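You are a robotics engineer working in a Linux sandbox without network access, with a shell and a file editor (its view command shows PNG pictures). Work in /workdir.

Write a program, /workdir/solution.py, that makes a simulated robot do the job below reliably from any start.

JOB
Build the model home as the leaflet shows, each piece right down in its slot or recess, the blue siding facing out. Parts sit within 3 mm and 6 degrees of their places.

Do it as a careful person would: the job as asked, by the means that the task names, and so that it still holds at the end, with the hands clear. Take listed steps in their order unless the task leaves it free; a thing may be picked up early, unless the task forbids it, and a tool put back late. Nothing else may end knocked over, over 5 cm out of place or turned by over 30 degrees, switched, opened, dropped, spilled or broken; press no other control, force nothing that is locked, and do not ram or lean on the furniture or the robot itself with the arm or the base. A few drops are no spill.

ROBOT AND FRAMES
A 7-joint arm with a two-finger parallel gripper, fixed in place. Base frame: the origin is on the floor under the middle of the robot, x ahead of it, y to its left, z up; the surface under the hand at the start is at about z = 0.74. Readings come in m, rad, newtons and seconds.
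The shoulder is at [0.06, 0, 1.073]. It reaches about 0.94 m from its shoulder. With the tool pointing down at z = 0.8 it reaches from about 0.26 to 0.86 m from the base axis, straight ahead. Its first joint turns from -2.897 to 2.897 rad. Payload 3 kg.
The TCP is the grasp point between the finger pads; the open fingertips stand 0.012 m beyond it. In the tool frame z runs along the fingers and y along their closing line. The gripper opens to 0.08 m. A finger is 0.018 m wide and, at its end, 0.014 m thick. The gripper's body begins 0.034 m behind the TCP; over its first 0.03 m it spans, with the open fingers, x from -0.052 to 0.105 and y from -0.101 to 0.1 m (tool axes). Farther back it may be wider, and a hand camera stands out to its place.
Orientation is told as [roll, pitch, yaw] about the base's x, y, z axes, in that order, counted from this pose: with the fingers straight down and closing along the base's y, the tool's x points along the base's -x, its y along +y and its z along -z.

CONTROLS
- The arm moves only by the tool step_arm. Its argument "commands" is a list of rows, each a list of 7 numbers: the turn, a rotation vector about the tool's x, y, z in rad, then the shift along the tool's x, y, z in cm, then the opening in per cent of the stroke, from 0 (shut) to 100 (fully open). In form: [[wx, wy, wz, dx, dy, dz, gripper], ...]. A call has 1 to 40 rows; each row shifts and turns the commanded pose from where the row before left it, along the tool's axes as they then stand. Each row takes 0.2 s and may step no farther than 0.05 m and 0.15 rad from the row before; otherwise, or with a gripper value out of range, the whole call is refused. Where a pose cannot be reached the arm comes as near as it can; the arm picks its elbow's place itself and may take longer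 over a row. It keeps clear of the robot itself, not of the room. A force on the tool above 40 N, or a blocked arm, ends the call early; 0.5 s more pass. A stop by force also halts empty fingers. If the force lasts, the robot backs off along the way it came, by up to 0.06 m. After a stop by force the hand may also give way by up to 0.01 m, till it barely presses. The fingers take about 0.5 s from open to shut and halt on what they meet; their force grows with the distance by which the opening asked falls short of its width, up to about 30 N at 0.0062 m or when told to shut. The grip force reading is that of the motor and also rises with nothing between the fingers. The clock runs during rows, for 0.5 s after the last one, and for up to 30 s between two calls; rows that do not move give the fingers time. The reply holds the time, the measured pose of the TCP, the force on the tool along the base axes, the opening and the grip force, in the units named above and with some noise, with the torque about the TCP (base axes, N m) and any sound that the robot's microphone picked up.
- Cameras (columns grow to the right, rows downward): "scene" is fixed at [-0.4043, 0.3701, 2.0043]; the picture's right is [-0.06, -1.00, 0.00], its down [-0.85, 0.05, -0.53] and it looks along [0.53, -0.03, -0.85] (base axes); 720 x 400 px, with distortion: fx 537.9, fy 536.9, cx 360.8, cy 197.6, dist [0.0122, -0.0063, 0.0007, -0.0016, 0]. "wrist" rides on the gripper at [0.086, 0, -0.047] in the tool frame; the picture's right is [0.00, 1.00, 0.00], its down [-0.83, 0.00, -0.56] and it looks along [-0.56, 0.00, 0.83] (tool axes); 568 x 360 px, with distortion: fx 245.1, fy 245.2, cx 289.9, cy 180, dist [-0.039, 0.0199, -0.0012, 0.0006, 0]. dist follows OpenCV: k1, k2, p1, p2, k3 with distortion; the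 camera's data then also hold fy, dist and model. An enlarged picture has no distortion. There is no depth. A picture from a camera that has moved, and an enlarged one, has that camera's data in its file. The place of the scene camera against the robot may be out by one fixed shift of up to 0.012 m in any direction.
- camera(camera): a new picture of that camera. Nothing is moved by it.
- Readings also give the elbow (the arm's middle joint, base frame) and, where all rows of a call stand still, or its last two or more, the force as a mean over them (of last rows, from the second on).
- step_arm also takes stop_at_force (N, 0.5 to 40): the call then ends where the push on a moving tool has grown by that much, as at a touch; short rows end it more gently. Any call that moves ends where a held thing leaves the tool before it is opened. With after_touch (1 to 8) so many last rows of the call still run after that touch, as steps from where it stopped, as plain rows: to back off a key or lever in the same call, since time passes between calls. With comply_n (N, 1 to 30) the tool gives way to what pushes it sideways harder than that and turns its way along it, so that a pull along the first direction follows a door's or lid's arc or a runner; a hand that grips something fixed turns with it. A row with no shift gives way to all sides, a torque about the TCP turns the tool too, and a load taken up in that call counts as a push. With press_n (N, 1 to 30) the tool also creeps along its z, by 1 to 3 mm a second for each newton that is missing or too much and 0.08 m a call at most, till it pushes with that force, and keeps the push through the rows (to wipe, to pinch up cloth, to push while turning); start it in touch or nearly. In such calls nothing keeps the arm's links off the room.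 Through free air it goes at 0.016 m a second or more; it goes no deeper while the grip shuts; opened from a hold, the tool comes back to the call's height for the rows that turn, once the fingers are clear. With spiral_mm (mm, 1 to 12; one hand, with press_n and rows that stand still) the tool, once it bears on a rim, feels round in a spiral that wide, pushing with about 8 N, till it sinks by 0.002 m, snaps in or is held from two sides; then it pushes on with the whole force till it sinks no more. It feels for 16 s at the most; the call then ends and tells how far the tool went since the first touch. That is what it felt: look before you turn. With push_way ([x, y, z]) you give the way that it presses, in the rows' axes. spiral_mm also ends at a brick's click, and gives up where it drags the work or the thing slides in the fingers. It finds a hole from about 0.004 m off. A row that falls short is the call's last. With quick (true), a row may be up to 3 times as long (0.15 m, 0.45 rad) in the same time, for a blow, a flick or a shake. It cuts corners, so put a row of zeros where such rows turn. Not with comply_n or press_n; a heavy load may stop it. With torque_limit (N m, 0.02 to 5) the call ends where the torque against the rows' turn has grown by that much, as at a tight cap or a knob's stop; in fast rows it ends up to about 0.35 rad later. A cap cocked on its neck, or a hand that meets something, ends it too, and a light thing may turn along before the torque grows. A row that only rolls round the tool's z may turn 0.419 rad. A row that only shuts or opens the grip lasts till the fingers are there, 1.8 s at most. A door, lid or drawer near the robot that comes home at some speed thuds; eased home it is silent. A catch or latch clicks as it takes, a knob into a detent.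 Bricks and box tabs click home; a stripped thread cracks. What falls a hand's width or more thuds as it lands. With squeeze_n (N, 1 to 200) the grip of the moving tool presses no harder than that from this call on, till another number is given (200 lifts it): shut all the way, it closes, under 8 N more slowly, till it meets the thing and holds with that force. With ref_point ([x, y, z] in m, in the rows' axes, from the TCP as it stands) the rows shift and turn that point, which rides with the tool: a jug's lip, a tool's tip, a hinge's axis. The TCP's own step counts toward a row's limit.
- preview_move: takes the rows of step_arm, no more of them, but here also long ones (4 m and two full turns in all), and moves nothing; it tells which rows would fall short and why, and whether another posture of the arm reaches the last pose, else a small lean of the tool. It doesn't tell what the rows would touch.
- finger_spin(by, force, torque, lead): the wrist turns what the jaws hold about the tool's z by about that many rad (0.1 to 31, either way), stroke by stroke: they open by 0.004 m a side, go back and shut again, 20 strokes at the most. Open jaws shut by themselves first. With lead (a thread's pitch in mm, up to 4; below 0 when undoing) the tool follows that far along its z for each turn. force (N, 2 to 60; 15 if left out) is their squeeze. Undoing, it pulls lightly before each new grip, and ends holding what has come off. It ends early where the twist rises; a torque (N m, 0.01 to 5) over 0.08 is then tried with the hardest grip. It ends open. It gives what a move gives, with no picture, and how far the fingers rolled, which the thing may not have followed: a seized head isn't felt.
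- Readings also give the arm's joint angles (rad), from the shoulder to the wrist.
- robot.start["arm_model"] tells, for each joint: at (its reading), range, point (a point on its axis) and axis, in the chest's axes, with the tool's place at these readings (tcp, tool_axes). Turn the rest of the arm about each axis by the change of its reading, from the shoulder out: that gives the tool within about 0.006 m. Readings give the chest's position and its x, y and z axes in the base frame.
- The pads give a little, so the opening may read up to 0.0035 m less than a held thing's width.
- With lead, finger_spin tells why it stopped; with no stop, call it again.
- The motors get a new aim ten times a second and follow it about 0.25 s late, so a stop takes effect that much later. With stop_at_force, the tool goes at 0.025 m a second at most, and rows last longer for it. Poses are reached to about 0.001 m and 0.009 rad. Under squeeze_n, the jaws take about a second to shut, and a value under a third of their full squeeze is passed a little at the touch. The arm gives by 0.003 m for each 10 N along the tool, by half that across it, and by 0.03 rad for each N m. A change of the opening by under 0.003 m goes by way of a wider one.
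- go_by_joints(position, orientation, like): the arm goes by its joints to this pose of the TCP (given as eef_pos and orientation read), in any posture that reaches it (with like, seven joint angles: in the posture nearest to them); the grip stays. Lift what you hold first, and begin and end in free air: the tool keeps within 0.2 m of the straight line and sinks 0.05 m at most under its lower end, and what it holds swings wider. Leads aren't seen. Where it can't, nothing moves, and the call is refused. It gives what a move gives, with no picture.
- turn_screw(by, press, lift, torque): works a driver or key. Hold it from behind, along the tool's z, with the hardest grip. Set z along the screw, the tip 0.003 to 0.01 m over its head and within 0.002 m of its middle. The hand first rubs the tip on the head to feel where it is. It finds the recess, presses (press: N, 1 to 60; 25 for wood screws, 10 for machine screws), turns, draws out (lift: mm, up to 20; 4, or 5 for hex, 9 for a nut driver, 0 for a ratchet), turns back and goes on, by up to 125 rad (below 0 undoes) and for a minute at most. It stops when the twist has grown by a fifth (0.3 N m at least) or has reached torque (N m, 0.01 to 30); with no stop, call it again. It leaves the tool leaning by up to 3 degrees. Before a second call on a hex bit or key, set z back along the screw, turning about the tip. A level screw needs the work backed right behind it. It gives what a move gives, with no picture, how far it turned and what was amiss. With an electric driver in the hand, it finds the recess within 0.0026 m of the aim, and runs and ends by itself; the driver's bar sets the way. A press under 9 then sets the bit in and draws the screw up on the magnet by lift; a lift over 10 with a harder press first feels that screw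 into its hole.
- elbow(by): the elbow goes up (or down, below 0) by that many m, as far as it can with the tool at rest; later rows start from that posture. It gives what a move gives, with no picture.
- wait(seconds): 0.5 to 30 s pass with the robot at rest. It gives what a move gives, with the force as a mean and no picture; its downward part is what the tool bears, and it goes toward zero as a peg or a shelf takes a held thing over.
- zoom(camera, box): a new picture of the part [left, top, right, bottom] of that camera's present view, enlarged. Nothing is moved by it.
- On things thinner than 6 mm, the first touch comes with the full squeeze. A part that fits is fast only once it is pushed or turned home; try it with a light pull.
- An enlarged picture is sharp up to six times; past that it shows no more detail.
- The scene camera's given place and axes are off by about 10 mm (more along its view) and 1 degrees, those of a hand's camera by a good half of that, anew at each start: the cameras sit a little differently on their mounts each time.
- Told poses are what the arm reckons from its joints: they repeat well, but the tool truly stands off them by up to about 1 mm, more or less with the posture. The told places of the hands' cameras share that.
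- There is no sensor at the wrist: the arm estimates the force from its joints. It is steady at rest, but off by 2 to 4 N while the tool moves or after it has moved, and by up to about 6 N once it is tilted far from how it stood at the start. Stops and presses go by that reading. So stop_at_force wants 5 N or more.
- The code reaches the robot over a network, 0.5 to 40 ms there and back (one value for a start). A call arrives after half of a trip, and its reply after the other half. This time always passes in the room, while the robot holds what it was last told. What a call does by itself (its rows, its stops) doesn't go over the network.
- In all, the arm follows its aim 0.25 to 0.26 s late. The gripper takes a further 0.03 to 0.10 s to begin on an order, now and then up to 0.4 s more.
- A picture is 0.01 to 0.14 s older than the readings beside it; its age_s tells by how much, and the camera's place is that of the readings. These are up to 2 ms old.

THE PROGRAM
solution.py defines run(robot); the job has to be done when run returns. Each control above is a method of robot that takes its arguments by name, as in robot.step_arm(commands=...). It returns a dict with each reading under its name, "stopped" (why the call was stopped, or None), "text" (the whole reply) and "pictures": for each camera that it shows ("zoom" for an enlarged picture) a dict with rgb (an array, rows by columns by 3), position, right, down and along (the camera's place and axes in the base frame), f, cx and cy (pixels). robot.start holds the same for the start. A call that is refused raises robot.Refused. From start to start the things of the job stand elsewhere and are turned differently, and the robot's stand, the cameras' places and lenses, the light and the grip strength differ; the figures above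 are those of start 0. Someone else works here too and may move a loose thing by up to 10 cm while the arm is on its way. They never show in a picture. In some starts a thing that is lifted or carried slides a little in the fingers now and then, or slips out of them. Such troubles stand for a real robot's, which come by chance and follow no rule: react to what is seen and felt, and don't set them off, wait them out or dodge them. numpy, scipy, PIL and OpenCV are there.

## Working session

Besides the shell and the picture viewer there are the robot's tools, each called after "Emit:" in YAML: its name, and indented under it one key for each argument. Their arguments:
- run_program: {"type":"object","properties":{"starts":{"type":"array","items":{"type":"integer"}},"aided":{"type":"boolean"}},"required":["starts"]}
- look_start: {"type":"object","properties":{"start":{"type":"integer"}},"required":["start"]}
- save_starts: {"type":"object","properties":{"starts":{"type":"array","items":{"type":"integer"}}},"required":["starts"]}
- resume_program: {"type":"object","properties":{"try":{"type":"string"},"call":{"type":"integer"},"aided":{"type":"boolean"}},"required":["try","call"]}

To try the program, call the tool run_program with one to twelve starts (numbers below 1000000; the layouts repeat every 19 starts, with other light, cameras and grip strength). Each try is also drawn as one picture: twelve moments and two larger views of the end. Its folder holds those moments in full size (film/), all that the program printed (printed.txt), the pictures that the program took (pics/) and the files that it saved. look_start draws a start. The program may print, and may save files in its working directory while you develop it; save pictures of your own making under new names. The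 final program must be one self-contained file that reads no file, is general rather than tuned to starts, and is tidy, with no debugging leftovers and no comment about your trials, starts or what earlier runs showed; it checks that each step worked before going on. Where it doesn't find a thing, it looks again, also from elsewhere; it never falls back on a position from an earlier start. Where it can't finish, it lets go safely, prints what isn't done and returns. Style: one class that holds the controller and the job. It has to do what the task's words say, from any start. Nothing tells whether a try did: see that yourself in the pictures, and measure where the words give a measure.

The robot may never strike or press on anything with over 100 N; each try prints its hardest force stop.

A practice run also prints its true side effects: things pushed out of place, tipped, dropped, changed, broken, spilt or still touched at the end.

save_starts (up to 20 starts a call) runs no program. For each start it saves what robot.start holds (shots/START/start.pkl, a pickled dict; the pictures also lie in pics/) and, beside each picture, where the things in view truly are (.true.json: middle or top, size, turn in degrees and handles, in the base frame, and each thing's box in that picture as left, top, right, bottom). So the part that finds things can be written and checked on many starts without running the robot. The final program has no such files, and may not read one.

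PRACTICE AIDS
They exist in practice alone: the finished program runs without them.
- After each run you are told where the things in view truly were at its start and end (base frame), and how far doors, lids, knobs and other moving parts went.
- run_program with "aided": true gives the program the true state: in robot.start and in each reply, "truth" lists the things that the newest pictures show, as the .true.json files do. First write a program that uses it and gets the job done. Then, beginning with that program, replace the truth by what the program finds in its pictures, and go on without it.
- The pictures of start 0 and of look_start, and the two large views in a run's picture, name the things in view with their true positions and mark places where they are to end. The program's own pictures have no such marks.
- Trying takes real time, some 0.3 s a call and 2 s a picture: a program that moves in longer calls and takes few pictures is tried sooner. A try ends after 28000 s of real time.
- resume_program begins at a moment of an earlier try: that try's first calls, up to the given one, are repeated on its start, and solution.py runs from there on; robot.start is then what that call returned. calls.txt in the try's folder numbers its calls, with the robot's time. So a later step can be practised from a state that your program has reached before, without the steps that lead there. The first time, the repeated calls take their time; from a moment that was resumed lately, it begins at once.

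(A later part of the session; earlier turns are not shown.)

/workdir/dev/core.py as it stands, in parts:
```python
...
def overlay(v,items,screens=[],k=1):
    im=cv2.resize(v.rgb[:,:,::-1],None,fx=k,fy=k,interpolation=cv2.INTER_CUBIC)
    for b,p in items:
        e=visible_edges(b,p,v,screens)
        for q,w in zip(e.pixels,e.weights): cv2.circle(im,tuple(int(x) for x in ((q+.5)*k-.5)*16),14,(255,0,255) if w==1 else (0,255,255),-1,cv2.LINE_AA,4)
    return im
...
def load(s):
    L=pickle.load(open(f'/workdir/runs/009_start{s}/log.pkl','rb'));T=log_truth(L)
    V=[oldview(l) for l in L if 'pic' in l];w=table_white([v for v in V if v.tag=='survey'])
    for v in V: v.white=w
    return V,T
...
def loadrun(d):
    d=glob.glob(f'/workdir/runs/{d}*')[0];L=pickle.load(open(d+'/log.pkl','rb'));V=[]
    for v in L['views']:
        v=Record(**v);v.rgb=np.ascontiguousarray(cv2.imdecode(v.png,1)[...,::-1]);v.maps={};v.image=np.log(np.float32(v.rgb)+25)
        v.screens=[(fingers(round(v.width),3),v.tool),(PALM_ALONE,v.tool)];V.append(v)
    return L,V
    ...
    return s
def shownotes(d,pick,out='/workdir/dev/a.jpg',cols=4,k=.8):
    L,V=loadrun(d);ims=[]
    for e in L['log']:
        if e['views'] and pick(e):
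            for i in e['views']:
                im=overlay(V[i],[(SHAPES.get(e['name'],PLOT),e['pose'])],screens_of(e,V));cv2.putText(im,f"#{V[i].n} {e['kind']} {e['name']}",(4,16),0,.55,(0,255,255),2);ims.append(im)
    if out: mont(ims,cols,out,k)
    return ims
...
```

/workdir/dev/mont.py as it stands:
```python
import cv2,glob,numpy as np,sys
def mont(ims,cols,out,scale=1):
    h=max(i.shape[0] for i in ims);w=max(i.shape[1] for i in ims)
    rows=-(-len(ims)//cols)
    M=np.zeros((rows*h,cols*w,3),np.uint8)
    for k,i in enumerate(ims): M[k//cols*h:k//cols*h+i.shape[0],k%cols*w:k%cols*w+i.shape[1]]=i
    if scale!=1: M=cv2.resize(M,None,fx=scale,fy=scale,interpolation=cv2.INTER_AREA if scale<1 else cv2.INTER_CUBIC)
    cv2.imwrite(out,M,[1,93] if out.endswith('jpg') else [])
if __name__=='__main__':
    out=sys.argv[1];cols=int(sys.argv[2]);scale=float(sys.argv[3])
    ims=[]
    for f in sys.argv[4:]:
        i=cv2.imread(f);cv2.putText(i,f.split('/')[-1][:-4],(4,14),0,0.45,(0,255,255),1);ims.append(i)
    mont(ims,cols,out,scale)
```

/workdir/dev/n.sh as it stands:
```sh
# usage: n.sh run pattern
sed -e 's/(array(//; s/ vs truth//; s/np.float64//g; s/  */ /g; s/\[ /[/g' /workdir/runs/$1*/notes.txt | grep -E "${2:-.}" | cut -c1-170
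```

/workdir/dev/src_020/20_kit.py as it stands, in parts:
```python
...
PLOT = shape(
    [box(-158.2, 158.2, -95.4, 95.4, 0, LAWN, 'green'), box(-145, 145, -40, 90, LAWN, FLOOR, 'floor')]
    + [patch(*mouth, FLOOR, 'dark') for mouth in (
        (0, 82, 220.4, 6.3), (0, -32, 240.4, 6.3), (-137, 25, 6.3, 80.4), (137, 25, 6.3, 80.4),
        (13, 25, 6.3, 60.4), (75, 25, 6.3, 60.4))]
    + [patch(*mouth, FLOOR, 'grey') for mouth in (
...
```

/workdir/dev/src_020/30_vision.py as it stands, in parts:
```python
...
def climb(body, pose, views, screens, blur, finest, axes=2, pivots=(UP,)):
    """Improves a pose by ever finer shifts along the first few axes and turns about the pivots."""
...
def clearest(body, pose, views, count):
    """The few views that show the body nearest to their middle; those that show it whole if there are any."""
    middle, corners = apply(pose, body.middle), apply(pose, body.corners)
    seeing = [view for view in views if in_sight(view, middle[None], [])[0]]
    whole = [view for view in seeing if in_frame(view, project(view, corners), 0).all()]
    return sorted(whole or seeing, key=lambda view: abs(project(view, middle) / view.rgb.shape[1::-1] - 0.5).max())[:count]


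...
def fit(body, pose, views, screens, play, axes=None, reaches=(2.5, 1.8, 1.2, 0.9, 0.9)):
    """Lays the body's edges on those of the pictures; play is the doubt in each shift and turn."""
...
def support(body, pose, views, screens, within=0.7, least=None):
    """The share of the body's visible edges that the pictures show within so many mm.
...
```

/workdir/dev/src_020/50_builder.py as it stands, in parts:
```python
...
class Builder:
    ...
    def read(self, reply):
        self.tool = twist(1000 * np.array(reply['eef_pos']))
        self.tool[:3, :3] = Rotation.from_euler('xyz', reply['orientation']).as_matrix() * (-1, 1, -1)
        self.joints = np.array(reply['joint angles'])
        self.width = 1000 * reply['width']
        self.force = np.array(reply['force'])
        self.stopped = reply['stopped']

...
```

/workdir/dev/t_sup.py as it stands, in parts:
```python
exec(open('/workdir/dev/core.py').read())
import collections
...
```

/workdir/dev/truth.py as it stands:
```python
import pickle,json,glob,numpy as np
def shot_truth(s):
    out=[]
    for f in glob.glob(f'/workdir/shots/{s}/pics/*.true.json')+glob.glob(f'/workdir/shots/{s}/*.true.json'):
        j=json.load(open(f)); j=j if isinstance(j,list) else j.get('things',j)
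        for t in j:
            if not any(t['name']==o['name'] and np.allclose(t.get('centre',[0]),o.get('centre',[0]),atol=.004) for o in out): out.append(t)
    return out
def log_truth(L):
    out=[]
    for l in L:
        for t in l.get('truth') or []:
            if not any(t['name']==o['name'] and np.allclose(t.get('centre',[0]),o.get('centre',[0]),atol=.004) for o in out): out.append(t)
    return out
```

Emit:
run_program:
  starts: [125,127,128,130,132,133,134,135,140,148,138,145]
  aided: true

```text
start 125: the program ran to its end; ended at 1239 s after 816 calls; force stops 0; side effects: none; picture: runs/020_start125/film.png
truly, at the start (base frame, m): model plot middle [0.473, 0.358, 0.754], turned -44.0 degrees; model door wall middle [0.347, 0.558, 0.78], turned 46.0 degrees; model window wall middle [0.317, 0.587, 0.78], turned 46.0 degrees; model end wall middle [0.204, 0.59, 0.78], turned 46.0 degrees; model end wall middle [0.307, 0.699, 0.78], turned 46.0 degrees; model partition middle [0.234, 0.561, 0.78], turned 46.0 degrees; model partition middle [0.338, 0.67, 0.78], turned 46.0 degrees; model kitchen counter middle [0.383, 0.232, 0.756], turned -144.0 degrees; model sofa middle [0.673, -0.001, 0.752], turned -159.0 degrees; model bathtub middle [0.573, 0.523, 0.749], turned -178.0 degrees; model bed middle [0.756, 0.021, 0.753], turned -162.0 degrees; model porch middle [0.606, 0.167, 0.758], turned -114.0 degrees; model steps middle [0.746, -0.075, 0.748], turned 104.0 degrees; model tree middle [0.633, 0.048, 0.769], turned -93.0 degrees; model tree middle [0.668, 0.427, 0.769], turned -124.0 degrees; model roof middle [0.759, 0.221, 0.763], turned 160.0 degrees
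truly, at the end (base frame, m): model plot middle [0.473, 0.358, 0.754], turned -44.0 degrees; model door wall middle [0.451, 0.335, 0.791], turned -44.0 degrees; model window wall middle [0.53, 0.417, 0.791], turned 136.0 degrees; model end wall middle [0.392, 0.472, 0.791], turned -134.0 degrees; model end wall middle [0.589, 0.281, 0.791], turned 46.0 degrees; model partition middle [0.5, 0.367, 0.791], turned 46.0 degrees; model kitchen counter middle [0.455, 0.468, 0.78], turned -45.0 degrees; model sofa middle [0.5, 0.417, 0.776], turned -44.0 degrees; model bed middle [0.584, 0.321, 0.777], turned -44.0 degrees; model porch middle [0.402, 0.349, 0.768], turned 136.0 degrees; model steps middle [0.384, 0.331, 0.758], turned -44.0 degrees; model tree middle [0.333, 0.393, 0.779], turned -18.0 degrees; model tree middle [0.668, 0.427, 0.769], turned -124.0 degrees; model roof middle [0.544, 0.324, 0.841], turned 136.0 degrees; wall holder middle [0.301, 0.601, 0.748], turned -44.0 degrees; short marble strip middle [0.046, 0.576, 0.745], turned -42.0 degrees
steps: the hand met something
tree: the arm was stopped on its way (the held thing left the tool; the commanded pose is now the measured one)
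tree: it does not go into its place
Not in place: tree, tree

start 127: the program ran to its end; ended at 811 s after 565 calls; force stops 0; side effects: none; picture: runs/020_start127/film.png
truly, at the start (base frame, m): model plot middle [0.401, 0.416, 0.754], turned 45.0 degrees; model door wall middle [0.247, 0.544, 0.78], turned 44.0 degrees; model window wall middle [0.218, 0.574, 0.78], turned 44.0 degrees; model end wall middle [0.106, 0.583, 0.78], turned 44.0 degrees; model end wall middle [0.214, 0.687, 0.78], turned 44.0 degrees; model partition middle [0.135, 0.553, 0.78], turned 44.0 degrees; model partition middle [0.243, 0.656, 0.78], turned 44.0 degrees; model kitchen counter middle [0.706, -0.013, 0.756], turned -59.0 degrees; model sofa middle [0.514, 0.139, 0.752], turned 140.0 degrees; model bathtub middle [0.634, -0.036, 0.749], turned 75.0 degrees; model bed middle [0.529, 0.206, 0.753], turned 116.0 degrees; model porch middle [0.668, 0.329, 0.758], turned -99.0 degrees; model steps middle [0.596, 0.307, 0.748], turned 119.0 degrees; model tree middle [0.699, 0.124, 0.769], turned 143.0 degrees; model tree middle [0.625, 0.449, 0.769], turned 88.0 degrees; model roof middle [0.82, 0.225, 0.763], turned -108.0 degrees
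truly, at the end (base frame, m): model plot middle [0.401, 0.416, 0.754], turned 45.0 degrees; model door wall middle [0.424, 0.394, 0.791], turned 45.0 degrees; model window wall middle [0.343, 0.473, 0.791], turned -134.0 degrees; model end wall middle [0.287, 0.336, 0.791], turned -44.0 degrees; model partition middle [0.393, 0.443, 0.791], turned -44.0 degrees; model kitchen counter middle [0.291, 0.397, 0.78], turned 46.0 degrees; model sofa middle [0.342, 0.443, 0.776], turned 46.0 degrees; model porch middle [0.41, 0.344, 0.768], turned -135.0 degrees; model steps middle [0.428, 0.326, 0.758], turned 45.0 degrees; model tree middle [0.365, 0.276, 0.779], turned 120.0 degrees; model tree middle [0.505, 0.419, 0.779], turned 117.0 degrees; model roof middle [0.436, 0.488, 0.84], turned -135.0 degrees; model leaflet middle [0.613, 0.7, 0.873], turned -54.0 degrees; wall holder middle [0.204, 0.589, 0.748], turned -46.0 degrees
end wall: the arm was stopped on its way (stopped in row 4: the held thing left the tool; the commanded pose is now the measured one)
The model home is built.

start 128: the program ran to its end; ended at 655 s after 414 calls; force stops 0; side effects: none; picture: runs/020_start128/film.png
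truly, at the start (base frame, m): model plot middle [0.474, 0.342, 0.754], turned 133.0 degrees; model door wall middle [0.338, 0.527, 0.78], turned 36.0 degrees; model window wall middle [0.314, 0.561, 0.78], turned 36.0 degrees; model end wall middle [0.204, 0.585, 0.78], turned 36.0 degrees; model end wall middle [0.326, 0.673, 0.78], turned 36.0 degrees; model partition middle [0.228, 0.551, 0.78], turned 36.0 degrees; model partition middle [0.35, 0.639, 0.78], turned 36.0 degrees; model kitchen counter middle [0.823, 0.079, 0.756], turned -159.0 degrees; model sofa middle [0.599, 0.032, 0.752], turned 28.0 degrees; model bathtub middle [0.422, 0.174, 0.749], turned 125.0 degrees; model bed middle [0.708, 0.249, 0.753], turned -42.0 degrees; model porch middle [0.695, 0.057, 0.758], turned -124.0 degrees; model steps middle [0.77, -0.075, 0.748], turned -52.0 degrees; model tree middle [0.472, 0.12, 0.769], turned 32.0 degrees; model tree middle [0.668, 0.33, 0.769], turned -46.0 degrees; model roof middle [0.913, 0.224, 0.763], turned -133.0 degrees
truly, at the end (base frame, m): model plot middle [0.474, 0.342, 0.754], turned 133.0 degrees; model door wall middle [0.338, 0.527, 0.78], turned 36.0 degrees; model window wall middle [0.314, 0.561, 0.78], turned 36.0 degrees; model end wall middle [0.204, 0.585, 0.78], turned 36.0 degrees; model end wall middle [0.326, 0.673, 0.78], turned 36.0 degrees; model partition middle [0.228, 0.551, 0.78], turned 36.0 degrees; model partition middle [0.35, 0.639, 0.78], turned 36.0 degrees; model kitchen counter middle [0.487, 0.232, 0.78], turned 133.0 degrees; model sofa middle [0.444, 0.284, 0.776], turned 133.0 degrees; model bathtub middle [0.594, 0.098, 0.749], turned -94.0 degrees; model bed middle [0.364, 0.384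, 0.777], turned 133.0 degrees; model porch middle [0.695, 0.057, 0.758], turned -124.0 degrees; model steps middle [0.77, -0.075, 0.748], turned -52.0 degrees; model tree middle [0.472, 0.12, 0.769], turned 32.0 degrees; model roof middle [0.913, 0.224, 0.763], turned -133.0 degrees; countertop sample middle [0.845, -0.06, 0.748], turned -51.0 degrees
Not in place: bathtub, partition, partition, window wall, end wall, end wall, door wall, roof, porch, steps, tree, tree

start 130: the program ran to its end; ended at 699 s after 416 calls; force stops 0; side effects: none; picture: runs/020_start130/film.png
truly, at the start (base frame, m): model plot middle [0.353, 0.449, 0.754], turned -132.0 degrees; model door wall middle [0.176, 0.599, 0.78], turned 48.0 degrees; model window wall middle [0.145, 0.628, 0.78], turned 48.0 degrees; model end wall middle [0.032, 0.629, 0.78], turned 48.0 degrees; model end wall middle [0.133, 0.74, 0.78], turned 48.0 degrees; model partition middle [0.063, 0.601, 0.78], turned 48.0 degrees; model partition middle [0.164, 0.711, 0.78], turned 48.0 degrees; model kitchen counter middle [0.547, 0.129, 0.756], turned -82.0 degrees; model sofa middle [0.614, 0.224, 0.752], turned 54.0 degrees; model bathtub middle [0.608, 0.392, 0.749], turned 98.0 degrees; model bed middle [0.518, 0.066, 0.753], turned -131.0 degrees; model porch middle [0.468, 0.33, 0.758], turned 164.0 degrees; model steps middle [0.359, 0.184, 0.748], turned 131.0 degrees; model tree middle [0.403, 0.276, 0.769], turned 154.0 degrees; model tree middle [0.479, 0.166, 0.769], turned -121.0 degrees; model roof middle [0.775, 0.255, 0.763], turned 49.0 degrees
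truly, at the end (base frame, m): model plot middle [0.354, 0.448, 0.754], turned -132.0 degrees; model door wall middle [0.176, 0.599, 0.78], turned 48.0 degrees; model window wall middle [0.145, 0.628, 0.78], turned 48.0 degrees; model end wall middle [0.032, 0.629, 0.78], turned 48.0 degrees; model end wall middle [0.133, 0.74, 0.78], turned 48.0 degrees; model partition middle [0.063, 0.601, 0.78], turned 48.0 degrees; model partition middle [0.164, 0.711, 0.78], turned 48.0 degrees; model kitchen counter middle [0.463, 0.471, 0.78], turned -131.0 degrees; model sofa middle [0.414, 0.424, 0.776], turned -132.0 degrees; model bathtub middle [0.621, 0.111, 0.759], turned 150.0 degrees; model bed middle [0.322, 0.335, 0.777], turned -132.0 degrees; model porch middle [0.468, 0.33, 0.758], turned 164.0 degrees; model steps middle [0.359, 0.184, 0.748], turned 131.0 degrees; model tree middle [0.403, 0.276, 0.769], turned 154.0 degrees; model tree middle [0.479, 0.166, 0.769], turned -121.0 degrees; model roof middle [0.775, 0.255, 0.763], turned 49.0 degrees
bathtub: it has moved
Stopped: the bathtub was not found
Not in place: bathtub, partition, partition, window wall, end wall, end wall, door wall, roof, porch, steps, tree, tree

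start 132: the program ran to its end; ended at 903 s after 616 calls; force stops 0; side effects: none; picture: runs/020_start132/film.png
truly, at the start (base frame, m): model plot middle [0.677, -0.064, 0.754], turned -90.0 degrees; model door wall middle [0.649, 0.14, 0.78], turned -1.0 degrees; model window wall middle [0.65, 0.182, 0.78], turned -1.0 degrees; model end wall middle [0.577, 0.268, 0.78], turned -1.0 degrees; model end wall middle [0.727, 0.265, 0.78], turned -1.0 degrees; model partition middle [0.576, 0.226, 0.78], turned -1.0 degrees; model partition middle [0.726, 0.223, 0.78], turned -1.0 degrees; model kitchen counter middle [0.526, -0.225, 0.756], turned 51.0 degrees; model sofa middle [0.528, -0.071, 0.752], turned -108.0 degrees; model bathtub middle [0.604, -0.342, 0.749], turned -5.0 degrees; model bed middle [0.579, -0.5, 0.753], turned -168.0 degrees; model porch middle [0.495, -0.359, 0.758], turned -171.0 degrees; model steps middle [0.555, -0.442, 0.748], turned -21.0 degrees; model tree middle [0.733, -0.409, 0.769], turned -179.0 degrees; model tree middle [0.649, -0.273, 0.769], turned 2.0 degrees; model roof middle [0.836, -0.41, 0.763], turned -2.0 degrees
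truly, at the end (base frame, m): model plot middle [0.677, -0.064, 0.754], turned -90.0 degrees; model door wall middle [0.645, -0.064, 0.791], turned -90.0 degrees; model window wall middle [0.759, -0.064, 0.791], turned 90.0 degrees; model end wall middle [0.702, -0.201, 0.791], turned 0.0 degrees; model partition middle [0.702, -0.077, 0.791], turned 0.0 degrees; model sofa middle [0.738, -0.043, 0.776], turned -90.0 degrees; model porch middle [0.621, -0.019, 0.768], turned -90.0 degrees; model steps middle [0.596, -0.019, 0.758], turned -90.0 degrees; model tree middle [0.605, -0.139, 0.779], turned 148.0 degrees; model roof middle [0.702, -0.139, 0.84], turned 90.0 degrees; model leaflet middle [0.98, -0.095, 0.873], turned -94.0 degrees; wall holder middle [0.651, 0.203, 0.748], turned -91.0 degrees
kitchen counter: it has moved
bed: the arm was stopped on its way (the held thing left the tool; the commanded pose is now the measured one)
end wall: the arm was stopped on its way (the held thing left the tool; the commanded pose is now the measured one)
The model home is built.

start 133: the program ran to its end; ended at 931 s after 645 calls; force stops 0; side effects: none; picture: runs/020_start133/film.png
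truly, at the start (base frame, m): model plot middle [0.399, 0.366, 0.754], turned 143.0 degrees; model door wall middle [0.2, 0.527, 0.78], turned 44.0 degrees; model window wall middle [0.171, 0.557, 0.78], turned 44.0 degrees; model end wall middle [0.059, 0.566, 0.78], turned 44.0 degrees; model end wall middle [0.167, 0.67, 0.78], turned 44.0 degrees; model partition middle [0.088, 0.536, 0.78], turned 44.0 degrees; model partition middle [0.197, 0.64, 0.78], turned 44.0 degrees; model kitchen counter middle [0.534, 0.021, 0.756], turned 136.0 degrees; model sofa middle [0.728, 0.085, 0.752], turned 101.0 degrees; model bathtub middle [0.385, 0.14, 0.749], turned -25.0 degrees; model bed middle [0.558, 0.123, 0.753], turned 102.0 degrees; model porch middle [0.614, 0.188, 0.758], turned 54.0 degrees; model steps middle [0.628, -0.111, 0.748], turned 169.0 degrees; model tree middle [0.201, 0.25, 0.769], turned 25.0 degrees; model tree middle [0.466, 0.126, 0.769], turned 95.0 degrees; model roof middle [0.771, 0.251, 0.763], turned -97.0 degrees
truly, at the end (base frame, m): model plot middle [0.4, 0.364, 0.754], turned 143.0 degrees; model door wall middle [0.419, 0.389, 0.791], turned 143.0 degrees; model window wall middle [0.35, 0.298, 0.791], turned -37.0 degrees; model end wall middle [0.493, 0.261, 0.791], turned 53.0 degrees; model end wall middle [0.275, 0.426, 0.791], turned -127.0 degrees; model partition middle [0.374, 0.351, 0.791], turned 53.0 degrees; model kitchen counter middle [0.432, 0.257, 0.78], turned 143.0 degrees; model sofa middle [0.38, 0.302, 0.776], turned 143.0 degrees; model porch middle [0.47, 0.381, 0.768], turned 143.0 degrees; model tree middle [0.543, 0.345, 0.779], turned 22.0 degrees; model tree middle [0.383, 0.466, 0.779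], turned 163.0 degrees; model roof middle [0.324, 0.389, 0.84], turned -37.0 degrees; model leaflet middle [0.543, 0.576, 0.873], turned -43.0 degrees; wall holder middle [0.157, 0.573, 0.748], turned -46.0 degrees
kitchen counter: it has moved
porch: the arm was stopped on its way (stopped in row 5: the held thing left the tool; the commanded pose is now the measured one)
The model home is built.

start 134: the program ran to its end; ended at 126 s after 111 calls; force stops 0; side effects: none; picture: runs/020_start134/film.png
truly, at the start (base frame, m): model plot middle [0.407, 0.48, 0.754], turned -43.0 degrees; model door wall middle [0.247, 0.675, 0.78], turned 48.0 degrees; model window wall middle [0.216, 0.703, 0.78], turned 48.0 degrees; model end wall middle [0.103, 0.704, 0.78], turned 48.0 degrees; model end wall middle [0.204, 0.815, 0.78], turned 48.0 degrees; model partition middle [0.134, 0.676, 0.78], turned 48.0 degrees; model partition middle [0.235, 0.787, 0.78], turned 48.0 degrees; model kitchen counter middle [0.493, 0.214, 0.756], turned 8.0 degrees; model sofa middle [0.572, 0.338, 0.752], turned -39.0 degrees; model bathtub middle [0.541, 0.188, 0.749], turned 137.0 degrees; model bed middle [0.718, 0.166, 0.753], turned -140.0 degrees; model porch middle [0.59, 0.15, 0.758], turned -114.0 degrees; model steps middle [0.691, 0.359, 0.748], turned 51.0 degrees; model tree middle [0.479, 0.664, 0.769], turned -65.0 degrees; model tree middle [0.513, 0.573, 0.769], turned -151.0 degrees; model roof middle [0.816, 0.295, 0.763], turned 27.0 degrees
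truly, at the end (base frame, m): model plot middle [0.407, 0.48, 0.754], turned -43.0 degrees; model door wall middle [0.247, 0.675, 0.78], turned 48.0 degrees; model window wall middle [0.216, 0.703, 0.78], turned 48.0 degrees; model end wall middle [0.103, 0.704, 0.78], turned 48.0 degrees; model end wall middle [0.204, 0.815, 0.78], turned 48.0 degrees; model partition middle [0.134, 0.676, 0.78], turned 48.0 degrees; model partition middle [0.235, 0.787, 0.78], turned 48.0 degrees; model kitchen counter middle [0.493, 0.214, 0.756], turned 8.0 degrees; model bathtub middle [0.541, 0.188, 0.749], turned 137.0 degrees; model bed middle [0.718, 0.166, 0.753], turned -140.0 degrees; model porch middle [0.59, 0.15, 0.758], turned -114.0 degrees; model tree middle [0.479, 0.664, 0.769], turned -65.0 degrees; model tree middle [0.513, 0.573, 0.769], turned -151.0 degrees; model roof middle [0.816, 0.295, 0.763], turned 27.0 degrees; model leaflet middle [0.711, 0.698, 0.873], turned -52.0 degrees; wall holder middle [0.2, 0.717, 0.748], turned -42.0 degrees
Stopped: the plot was not found
Not in place: sofa, kitchen counter, bed, bathtub, partition, partition, window wall, end wall, end wall, door wall, roof, porch, steps, tree, tree

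start 135: the program ran to its end; ended at 918 s after 613 calls; force stops 0; side effects: none; picture: runs/020_start135/film.png
truly, at the start (base frame, m): model plot middle [0.476, 0.431, 0.754], turned -45.0 degrees; model door wall middle [0.278, 0.59, 0.78], turned 51.0 degrees; model window wall middle [0.245, 0.617, 0.78], turned 51.0 degrees; model end wall middle [0.132, 0.612, 0.78], turned 51.0 degrees; model end wall middle [0.227, 0.728, 0.78], turned 51.0 degrees; model partition middle [0.165, 0.585, 0.78], turned 51.0 degrees; model partition middle [0.26, 0.702, 0.78], turned 51.0 degrees; model kitchen counter middle [0.6, 0.219, 0.756], turned -14.0 degrees; model sofa middle [0.492, 0.17, 0.752], turned -31.0 degrees; model bathtub middle [0.67, 0.19, 0.749], turned 77.0 degrees; model bed middle [0.717, -0.052, 0.753], turned -135.0 degrees; model porch middle [0.728, 0.06, 0.758], turned 172.0 degrees; model steps middle [0.612, 0.063, 0.748], turned -135.0 degrees; model tree middle [0.581, 0.118, 0.769], turned -62.0 degrees; model tree middle [0.598, 0.501, 0.769], turned -18.0 degrees; model roof middle [0.845, 0.246, 0.763], turned 81.0 degrees
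truly, at the end (base frame, m): model plot middle [0.476, 0.429, 0.754], turned -45.0 degrees; model door wall middle [0.454, 0.407, 0.791], turned -45.0 degrees; model window wall middle [0.534, 0.488, 0.791], turned 135.0 degrees; model end wall middle [0.397, 0.544, 0.791], turned -135.0 degrees; model partition middle [0.503, 0.438, 0.791], turned 45.0 degrees; model kitchen counter middle [0.458, 0.539, 0.78], turned -45.0 degrees; model sofa middle [0.504, 0.488, 0.776], turned -45.0 degrees; model porch middle [0.405, 0.421, 0.768], turned -45.0 degrees; model steps middle [0.387, 0.403, 0.758], turned -45.0 degrees; model tree middle [0.337, 0.466, 0.779], turned -2.0 degrees; model tree middle [0.479, 0.326, 0.779], turned -131.0 degrees; model roof middle [0.547, 0.394, 0.84], turned 136.0 degrees; model leaflet middle [0.654, 0.667, 0.873], turned -41.0 degrees
The model home is built.

start 140: the program ran to its end; ended at 1146 s after 734 calls; force stops 0; side effects: none; picture: runs/020_start140/film.png
truly, at the start (base frame, m): model plot middle [0.518, 0.442, 0.754], turned -41.0 degrees; model door wall middle [0.319, 0.626, 0.78], turned 52.0 degrees; model window wall middle [0.286, 0.652, 0.78], turned 52.0 degrees; model end wall middle [0.173, 0.644, 0.78], turned 52.0 degrees; model end wall middle [0.265, 0.762, 0.78], turned 52.0 degrees; model partition middle [0.207, 0.618, 0.78], turned 52.0 degrees; model partition middle [0.299, 0.737, 0.78], turned 52.0 degrees; model kitchen counter middle [0.693, 0.102, 0.756], turned -81.0 degrees; model sofa middle [0.433, 0.319, 0.752], turned -74.0 degrees; model bathtub middle [0.618, 0.575, 0.749], turned -17.0 degrees; model bed middle [0.673, 0.262, 0.753], turned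 -167.0 degrees; model porch middle [0.741, 0.489, 0.758], turned 149.0 degrees; model steps middle [0.596, 0.241, 0.748], turned -62.0 degrees; model tree middle [0.36, 0.367, 0.769], turned -98.0 degrees; model tree middle [0.715, 0.32, 0.769], turned -13.0 degrees; model roof middle [0.89, 0.268, 0.763], turned -6.0 degrees
truly, at the end (base frame, m): model plot middle [0.518, 0.442, 0.754], turned -41.0 degrees; model door wall middle [0.498, 0.418, 0.791], turned -41.0 degrees; model window wall middle [0.572, 0.503, 0.791], turned 139.0 degrees; model end wall middle [0.432, 0.551, 0.791], turned -131.0 degrees; model partition middle [0.545, 0.452, 0.791], turned 48.0 degrees; model kitchen counter middle [0.494, 0.55, 0.78], turned -42.0 degrees; model sofa middle [0.542, 0.502, 0.776], turned -42.0 degrees; model porch middle [0.447, 0.429, 0.768], turned 139.0 degrees; model steps middle [0.431, 0.41, 0.758], turned -41.0 degrees; model tree middle [0.377, 0.47, 0.779], turned -61.0 degrees; model tree middle [0.527, 0.338, 0.779], turned -40.0 degrees; model roof middle [0.592, 0.411, 0.84], turned -41.0 degrees; model leaflet middle [0.781, 0.674, 0.873], turned -50.0 degrees
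partition: the arm was stopped on its way (stopped in row 5: the held thing left the tool; the commanded pose is now the measured one)
tree: the arm was stopped on its way (the held thing left the tool; the commanded pose is now the measured one)
tree: it slipped out of the fingers
The model home is built.

start 148: the program ran to its end; ended at 1145 s after 739 calls; force stops 0; side effects: none; picture: runs/020_start148/film.png
truly, at the start (base frame, m): model plot middle [0.63, -0.042, 0.754], turned -93.0 degrees; model door wall middle [0.608, 0.187, 0.78], turned -10.0 degrees; model window wall middle [0.615, 0.228, 0.78], turned -10.0 degrees; model end wall middle [0.555, 0.324, 0.78], turned -10.0 degrees; model end wall middle [0.703, 0.298, 0.78], turned -10.0 degrees; model partition middle [0.548, 0.282, 0.78], turned -10.0 degrees; model partition middle [0.696, 0.257, 0.78], turned -10.0 degrees; model kitchen counter middle [0.611, -0.393, 0.756], turned -156.0 degrees; model sofa middle [0.478, -0.179, 0.752], turned -165.0 degrees; model bathtub middle [0.518, -0.433, 0.749], turned -173.0 degrees; model bed middle [0.528, -0.362, 0.753], turned 49.0 degrees; model porch middle [0.529, -0.279, 0.758], turned -174.0 degrees; model steps middle [0.698, -0.267, 0.748], turned -177.0 degrees; model tree middle [0.773, -0.028, 0.769], turned -31.0 degrees; model tree middle [0.77, -0.147, 0.769], turned 19.0 degrees; model roof middle [0.81, -0.388, 0.763], turned 159.0 degrees
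truly, at the end (base frame, m): model plot middle [0.63, -0.042, 0.754], turned -93.0 degrees; model door wall middle [0.598, -0.04, 0.791], turned -93.0 degrees; model window wall middle [0.712, -0.046, 0.791], turned 87.0 degrees; model end wall middle [0.662, 0.093, 0.791], turned 177.0 degrees; model kitchen counter middle [0.7, 0.045, 0.78], turned -93.0 degrees; model sofa middle [0.691, -0.023, 0.776], turned -93.0 degrees; model porch middle [0.576, 0.006, 0.768], turned 87.0 degrees; model tree middle [0.554, -0.112, 0.779], turned -23.0 degrees; model roof middle [0.65, -0.117, 0.84], turned -93.0 degrees; wall holder middle [0.618, 0.249, 0.748], turned -100.0 degrees
sofa: it has moved
The model home is built.

start 138: the program ran to its end; ended at 1042 s after 686 calls; force stops 0; side effects: none; picture: runs/020_start138/film.png
truly, at the start (base frame, m): model plot middle [0.41, 0.528, 0.754], turned -141.0 degrees; model door wall middle [0.223, 0.646, 0.78], turned 32.0 degrees; model window wall middle [0.201, 0.682, 0.78], turned 32.0 degrees; model end wall middle [0.092, 0.713, 0.78], turned 32.0 degrees; model end wall middle [0.219, 0.793, 0.78], turned 32.0 degrees; model partition middle [0.115, 0.677, 0.78], turned 32.0 degrees; model partition middle [0.242, 0.757, 0.78], turned 32.0 degrees; model kitchen counter middle [0.555, 0.383, 0.756], turned 29.0 degrees; model sofa middle [0.464, 0.265, 0.752], turned 43.0 degrees; model bathtub middle [0.591, 0.156, 0.749], turned 64.0 degrees; model bed middle [0.522, 0.308, 0.753], turned -145.0 degrees; model porch middle [0.723, 0.498, 0.758], turned -78.0 degrees; model steps middle [0.458, 0.344, 0.748], turned 161.0 degrees; model tree middle [0.644, 0.251, 0.769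], turned 57.0 degrees; model tree middle [0.644, 0.484, 0.769], turned -163.0 degrees; model roof middle [0.775, 0.329, 0.763], turned -24.0 degrees
truly, at the end (base frame, m): model plot middle [0.41, 0.528, 0.754], turned -141.0 degrees; model door wall middle [0.39, 0.553, 0.791], turned -141.0 degrees; model window wall middle [0.461, 0.464, 0.791], turned 39.0 degrees; model end wall middle [0.533, 0.594, 0.791], turned 129.0 degrees; model end wall middle [0.319, 0.423, 0.791], turned -51.0 degrees; model kitchen counter middle [0.522, 0.533, 0.78], turned -141.0 degrees; model sofa middle [0.466, 0.494, 0.776], turned -142.0 degrees; model porch middle [0.41, 0.601, 0.768], turned 39.0 degrees; model steps middle [0.394, 0.621, 0.758], turned -141.0 degrees; model tree middle [0.307, 0.538, 0.779], turned -78.0 degrees; model tree middle [0.463, 0.663, 0.779], turned -167.0 degrees; model roof middle [0.368, 0.462, 0.84], turned 39.0 degrees; wall holder middle [0.189, 0.699, 0.748], turned -58.0 degrees; model leaflet middle [0.597, 0.78, 0.873], turned -52.0 degrees
tree: it slipped out of the fingers
The model home is built.

start 145: the program ran to its end; ended at 1189 s after 764 calls; force stops 0; side effects: none; picture: runs/020_start145/film.png
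truly, at the start (base frame, m): model plot middle [0.44, 0.307, 0.754], turned -42.0 degrees; model door wall middle [0.308, 0.508, 0.78], turned 55.0 degrees; model window wall middle [0.274, 0.532, 0.78], turned 55.0 degrees; model end wall middle [0.247, 0.642, 0.78], turned 55.0 degrees; model partition middle [0.196, 0.494, 0.78], turned 55.0 degrees; model partition middle [0.282, 0.618, 0.78], turned 55.0 degrees; model kitchen counter middle [0.53, 0.07, 0.756], turned 85.0 degrees; model sofa middle [0.679, -0.077, 0.752], turned -146.0 degrees; model bathtub middle [0.359, 0.183, 0.749], turned -41.0 degrees; model bed middle [0.441, 0.061, 0.753], turned -143.0 degrees; model porch middle [0.666, 0.318, 0.758], turned 150.0 degrees; model steps middle [0.629, 0.064, 0.748], turned -173.0 degrees; model tree middle [0.527, -0.015, 0.769], turned -91.0 degrees; model tree middle [0.651, 0.202, 0.769], turned 26.0 degrees; model roof middle [0.817, 0.218, 0.763], turned -29.0 degrees; wall holder middle [0.256, 0.544, 0.748], turned -35.0 degrees
truly, at the end (base frame, m): model plot middle [0.439, 0.304, 0.754], turned -43.0 degrees; model door wall middle [0.418, 0.281, 0.791], turned -43.0 degrees; model window wall middle [0.494, 0.365, 0.791], turned 137.0 degrees; model end wall middle [0.355, 0.415, 0.791], turned -133.0 degrees; model partition middle [0.465, 0.314, 0.791], turned 48.0 degrees; model kitchen counter middle [0.417, 0.413, 0.78], turned -43.0 degrees; model sofa middle [0.464, 0.364, 0.776], turned -43.0 degrees; model porch middle [0.367, 0.293, 0.768], turned -43.0 degrees; model tree middle [0.446, 0.201, 0.779], turned -53.0 degrees; model roof middle [0.512, 0.273, 0.84], turned -42.0 degrees
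steps: it has moved
The model home is built.
```

```bash
cd /workdir; sh dev/n.sh 020_start134 .; echo; sh dev/n.sh 020_start130 "bathtub|>>>" | cut -c1-160 | head -30; echo;  sh dev/n.sh 020_start128 "bathtub|>>>" | cut -c1-160 | head -50
```

```text
#18 t14 guess plot [5. -4.2 0. ] yaw 0.8 tilt 0
#37 t42 calibrate plot 3 [-0.6 -1. 0. ] yaw -0.1 tilt 0
#37 t42 guess plot [39.5 33.2 0. ] yaw -178.9 tilt 0
#55 t62 calibrate plot 0 [39.5 33.2 0. ] yaw -178.9 tilt 0
#73 t77 guess plot [3.5 -5.8 0. ] yaw 0.4 tilt 0
#92 t104 calibrate plot 3 [-0.6 -0.9 0. ] yaw -0.8 tilt 0
#92 t104 guess plot [41.8 35.5 0. ] yaw -178.9 tilt 0
#110 t124 calibrate plot 0 [41.8 35.5 0. ] yaw -178.9 tilt 0
#110 >>> Stopped: the plot was not found
#111 >>> Not in place: sofa, kitchen counter, bed, bathtub, partition, partition, window wall, end wall, end wall, door wall, roof, porch, steps, tree, tree
real 177s cpu 17s rss 344 sim 126s calls 111 pics 48 mount [0. 0. 0.] [0. 0. 0.]

#140 t200 examine bathtub 1.74 [0.1 -0. 1.9] yaw 0.2 tilt 0
#143 t204 pick bathtub 0.05 merit 24.0 tilt 0.00 side 0 final True [62. 69.9 0.7] yaw 0.1 tilt 0
#143 >>> bathtub: it has moved
#147 t208 examine bathtub 0.02 0.03 0.03 0.04 0.04 0.03 0.03 0.00 0.00 [95.3 85. 1. ] yaw 93.6 tilt 0
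#153 t217 examine bathtub 1.59 1.57 1.65 1.64 1.34 1.13 1.13 1.50 1.59 [0.1 0.5 2.4] yaw 180.0 tilt 0
#156 t226 pick bathtub 0.96 merit -1.6 tilt 0.00 side 5 final False [-0.9 2. 0.7] yaw 179.7 tilt 0
#159 t230 grasp bathtub 19.5 z -0.0
#160 t230 held bathtub 0.93 [-0.2 2.3 0.2] yaw -179.4 tilt 0 by [0. -1. 0.6] [1. 5. -5.]
#165 t236 held bathtub 0.89 [1.6 1.4 0.1] yaw 179.8 tilt 0 by [0.3 0.1 0.5] [-0. 4. -1.]
#167 t244 down bathtub 1.9 True off [457.1 108.4 22.1] [-495. 3102. -3.]
#174 t253 examine bathtub 1.77 [0.1 0. 2.1] yaw -179.9 tilt 0
#178 t260 pick bathtub 1.00 merit -1.6 tilt 0.76 side 5 final False [0.9 1. 0.7] yaw -179.9 tilt 0
#181 t265 grasp bathtub 19.8 z 0.5
#182 t265 held bathtub 0.96 [1.3 1.6 -0.6] yaw -179.9 tilt 0 by [0.4 -0.8 0.1] [0. -18. -1.]
#188 t273 held bathtub 0.99 [1. 1.3 0.9] yaw -179.9 tilt 73 by [-0.5 -0.1 0.3] [1. -2. -0.]
#190 t281 down bathtub -0.0 True off [117. 108. 429.3] [-301. 1848. -221.]
#197 t291 examine bathtub 0.77 1.12 1.00 1.00 1.12 1.18 1.18 1.12 1.09 [0.8 -0.6 0. ] yaw -179.7 tilt 90
#204 t302 examine bathtub 1.03 0.58 0.55 0.87 0.93 1.06 1.05 0.83 0.87 [59.5 -0.4 -9.4] yaw -171.2 tilt 90
#208 t309 examine bathtub 0.63 0.49 0.47 0.49 0.48 0.68 0.68 0.56 0.59 [-68. -129.1 -8.8] yaw 15.7 tilt 90
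#212 t316 examine bathtub 0.63 1.14 1.14 1.31 1.31 1.28 1.28 0.57 1.18 [0.9 -0.6 0.6] yaw 178.2 tilt 90
#216 t325 examine bathtub 1.06 0.52 0.52 1.06 1.06 0.95 0.95 0.79 0.89 [58.8 0.5 -9. ] yaw 9.0 tilt 90
#220 t333 examine bathtub 0.03 -0.01 -0.01 0.00 0.00 0.00 -0.00 0.00 0.00 [-91.4 114.3 -9.3] yaw -13.7 tilt 90
#243 t358 examine bathtub 0.57 0.44 0.45 0.41 0.52 0.54 0.54 0.00 0.00 [-725.3 649. -10.1] yaw 18.2 tilt 90
#247 t367 examine bathtub 0.58 0.72 0.72 0.83 0.83 0.61 0.61 0.59 0.00 [-757.3 756. -8.7] yaw -173.3 tilt 90
#251 t385 examine bathtub 0.76 0.45 0.46 0.51 0.51 0.46 0.45 0.92 0.00 [-726.2 647.5 -13.3] yaw -49.7 tilt 90
#256 t398 pick bathtub 0.57 merit -1.1 tilt 0.00 side 2 final False [1.1 -0.9 -0. ] yaw 177.1 tilt 90
#259 t403 grasp bathtub 19.8 z -0.3
#260 t403 held bathtub 0.47 [1.1 -2.2 -0.1] yaw -178.8 tilt 90 by [0.4 -0.6 -0.1] [-1. 30. 0.]
#264 t407 held bathtub 0.47 [-0.5 -2.4 -0.2] yaw -179.6 tilt 90 by [0.3 -0. -0. ] [-2. 29. 1.]
#266 t415 down bathtub 0.1 True off [14.6 -110.7 456.4] [663. -1466. -664.]

#139 t198 examine bathtub 1.64 1.66 1.66 1.59 1.66 1.66 1.59 1.62 1.64 [-1.1 -0.7 1.2] yaw -179.8 tilt 0
#142 t205 pick bathtub 0.88 merit -5.8 tilt 0.00 side 5 final False [-1.2 -0.8 0.7] yaw -179.9 tilt 0
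#145 t208 grasp bathtub 37.2 z 0.4
#146 t208 held bathtub 0.91 [-0.8 -0.1 0.1] yaw 179.5 tilt 0 by [0.2 -0.5 0.4] [-3. 1. 4.]
#152 t220 held bathtub 0.82 [-1.5 0.3 0.2] yaw -179.9 tilt 1 by [0. 0. 0.5] [-3. 1. 4.]
#154 t228 down bathtub -0.3 True off [374.7 -115.8 25.1] [-1893. 2504. -3.]
#162 t240 examine bathtub 1.72 [0.1 -1. 0.5] yaw 180.0 tilt 0
#165 t244 pick bathtub 1.00 merit -5.8 tilt 0.76 side 5 final False [-0.6 -0. 0.7] yaw 179.9 tilt 0
#168 t248 grasp bathtub 19.6 z -0.4
#169 t248 held bathtub 0.99 [-0.5 1. -0.6] yaw 179.9 tilt 0 by [0.3 -0.4 -0.5] [0. -2. 0.]
#175 t256 held bathtub 0.99 [-1.3 0.7 0.1] yaw -179.9 tilt 73 by [1. -0.1 0.3] [-1. -22. 1.]
#177 t265 down bathtub -0.4 True off [21.8 385.1 119.2] [1668. 1242. 1235.]
#186 t278 examine bathtub 0.77 1.67 1.66 0.75 1.02 1.11 1.11 1.59 1.59 [-0. -0.8 0.4] yaw -0.2 tilt 90
#189 t285 pick bathtub 0.85 merit -2.1 tilt 0.00 side 1 final False [0.1 -0.5 -0. ] yaw -0.2 tilt 90
#192 t290 grasp bathtub 19.6 z -0.3
#193 t290 held bathtub 0.88 [-0.2 -0. 0.1] yaw -0.3 tilt 90 by [0.4 -0.4 0.2] [0. 29. 2.]
#200 t301 held bathtub 0.90 [-0.4 0.5 0.7] yaw 0.0 tilt 90 by [0.4 -0. 0.8] [1. -4. -0.]
#202 t309 down bathtub -0.1 True off [-15.3 293.4 39.5] [-2063. 302. -2067.]
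#209 t319 examine bathtub 1.66 [-0.3 -0.3 0.1] yaw -0.1 tilt 90
#213 t324 pick bathtub 0.99 merit -2.1 tilt 0.82 side 1 final False [0.5 0.8 0. ] yaw -0.0 tilt 90
#216 t329 grasp bathtub 19.4 z 0.9
#217 t329 held bathtub 0.99 [0.3 0.5 -2. ] yaw 0.0 tilt 90 by [0.2 -0.4 -2.1] [-1. 1. -0.]
#223 t337 held bathtub 0.97 [-0.1 0.2 0.6] yaw 0.1 tilt 163 by [0.2 0. 0.2] [0. 2. 1.]
#225 t345 down bathtub 0.1 True off [-54.4 289.8 -3.4] [-413. 59. -2820.]
#233 t355 examine bathtub 0.71 0.43 0.42 0.57 0.57 1.49 1.43 0.92 1.38 [-1.1 0.5 0.4] yaw -121.3 tilt 180
#237 t365 pick bathtub 0.97 merit -6.9 tilt 0.76 side 4 final False [-1.1 1.1 1. ] yaw -173.1 tilt 180
#240 t369 grasp bathtub 37.6 z 0.5
#241 t369 held bathtub 0.90 [-0.9 1.7 -1.1] yaw 176.5 tilt 180 by [0.3 -0.5 -1.1] [0. 30. 1.]
#247 t377 held bathtub 0.75 [-0.1 1.4 0.4] yaw -0.2 tilt 109 by [0.4 -0.3 -0.6] [0. 92. 0.]
#249 t385 down bathtub 1.3 True off [253.9 51.2 -114.6] [-501. 71. -2813.]
#257 t396 examine bathtub 0.49 1.48 1.53 1.48 1.53 0.50 0.47 0.77 1.49 [-0.8 -0.1 0.8] yaw 161.2 tilt 90
#261 t407 pick bathtub 0.62 merit -8.2 tilt 0.00 side 4 final False [-1.1 0.9 -0. ] yaw -163.2 tilt 90
#264 t412 grasp bathtub 37.6 z 0.1
#265 t412 held bathtub 0.47 [-2.1 1.6 -1. ] yaw -35.2 tilt 90 by [1.7 -0.4 -0.6] [-0. -44. 1.]
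#269 t416 held bathtub 0.36 [-1. 1.6 0.3] yaw 32.6 tilt 90 by [0.1 -0.3 0.2] [-0. -37. 0.]
#271 t424 down bathtub -0.1 True off [23.9 -40. -292.6] [-634. -1475. 638.]
#279 t436 examine bathtub 1.67 [0.2 -0.1 -0.2] yaw -107.2 tilt 90
#283 t443 pick bathtub 0.98 merit -7.0 tilt 0.76 side 4 final False [0.9 -0.4 -0. ] yaw 171.7 tilt 90
#286 t447 grasp bathtub 37.6 z -0.0
#287 t447 held bathtub 0.97 [0.6 -0.2 -2.6] yaw -151.7 tilt 90 by [0. -0.2 -2.7] [-0. 28. -0.]
#293 t455 held bathtub 0.90 [-1.4 -0.5 0.6] yaw -179.9 tilt 160 by [0.1 -0.2 -0. ] [-1. 2. 1.]
#295 t464 down bathtub 0.3 True off [275.4 49. -123.1] [145. 332. 808.]
#303 t473 examine bathtub 0.78 1.51 1.39 1.39 1.51 0.62 0.55 0.96 1.53 [0. 0.4 -0. ] yaw -63.9 tilt 180
#306 t482 pick bathtub 0.54 merit -6.3 tilt 0.04 side 4 final False [-1.1 0.8 1. ] yaw -178.9 tilt 180
#309 t486 grasp bathtub 37.2 z -0.0
#310 t486 held bathtub 0.60 [-2.1 0.5 -1.3] yaw 179.5 tilt 180 by [1.4 -0.3 -1.2] [-0. 83. 0.]
#314 t492 held bathtub 0.60 [-0.4 2.1 -0.3] yaw 178.8 tilt 180 by [1.4 -0. -1.2] [0. 84. -0.]
#316 t500 down bathtub -0.2 True off [-24. -34.4 -303.2] [1778. 768. 1753.]
#323 t509 examine bathtub 1.65
#327 t516 pick bathtub 0.97 merit -6.3 tilt 0.76 side 4 final False
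```

```bash
cd /workdir; export OMP_NUM_THREADS=1; cat > /tmp/t.py <<'E'
exec(open('/workdir/dev/core.py').read())
L,V=loadrun('020_start134');e=[e for e in L['log'] if e['kind']=='calibrate'][0];g=L['log'][0]
views=[V[i] for i in e['views']]+clearest(PLOT,g['pose'],V[:10],2);ims=[]
for view in views:
    view.white=L['white']
    pose = climb(PLOT, g['pose'], [view], [], 10, 1, axes=3)
    pose = fit(PLOT, pose, [view], [], (5, 5, 5, 0.02, 0.02, 0.02), reaches=(1.8, 1.5, 1.2, 0.9, 0.9))
    s=support(PLOT, pose, [view], []);print(s,pose[:3,3]-e['pose'][:3,3])
    im=overlay(view,[(PLOT,pose)]);cv2.putText(im,'%.2f'%s,(4,26),0,1,(0,255,255),2);ims.append(im)
mont(ims,3,'dev/a.jpg',1)
print([ [x['info'] for x in pickle.load(open(d+'/log.pkl','rb'))['log'] if x['kind']=='calibrate'] for d in sorted(glob.glob('runs/01[5-9]*')+glob.glob('runs/020*'))])
E
python3 /tmp/t.py
```

```text
0.7579236406213923 [-1.08 -4.76  3.44]
0.6697802320713767 [ 4.69 -0.2   2.16]
0.7595454446867159 [ 3.58 -3.19  3.92]
0.5932085599773255 [ 4.76 -0.25  3.7 ]
0.7421185943742081 [1.7  4.87 3.36]
0.5216857805956701 [ 5.59 -3.51  2.54]
[[7], [6], [7], [6], [5], [5], [6], [6], [6], [7], [6], [4], [6], [6], [5], [6], [7], [7], [7], [7], [6], [6], [6], [6], [6], [7], [6], [5], [6], [7], [6], [7], [7], [6], [5], [6], [6], [5], [5], [7], [6], [5], [6], [5], [5], [4], [7], [5], [5], [6], [7], [7], [7], [7], [6], [6], [3, 0, 3, 0], [6], [5], [6], [3, 0, 5], [5]]
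```

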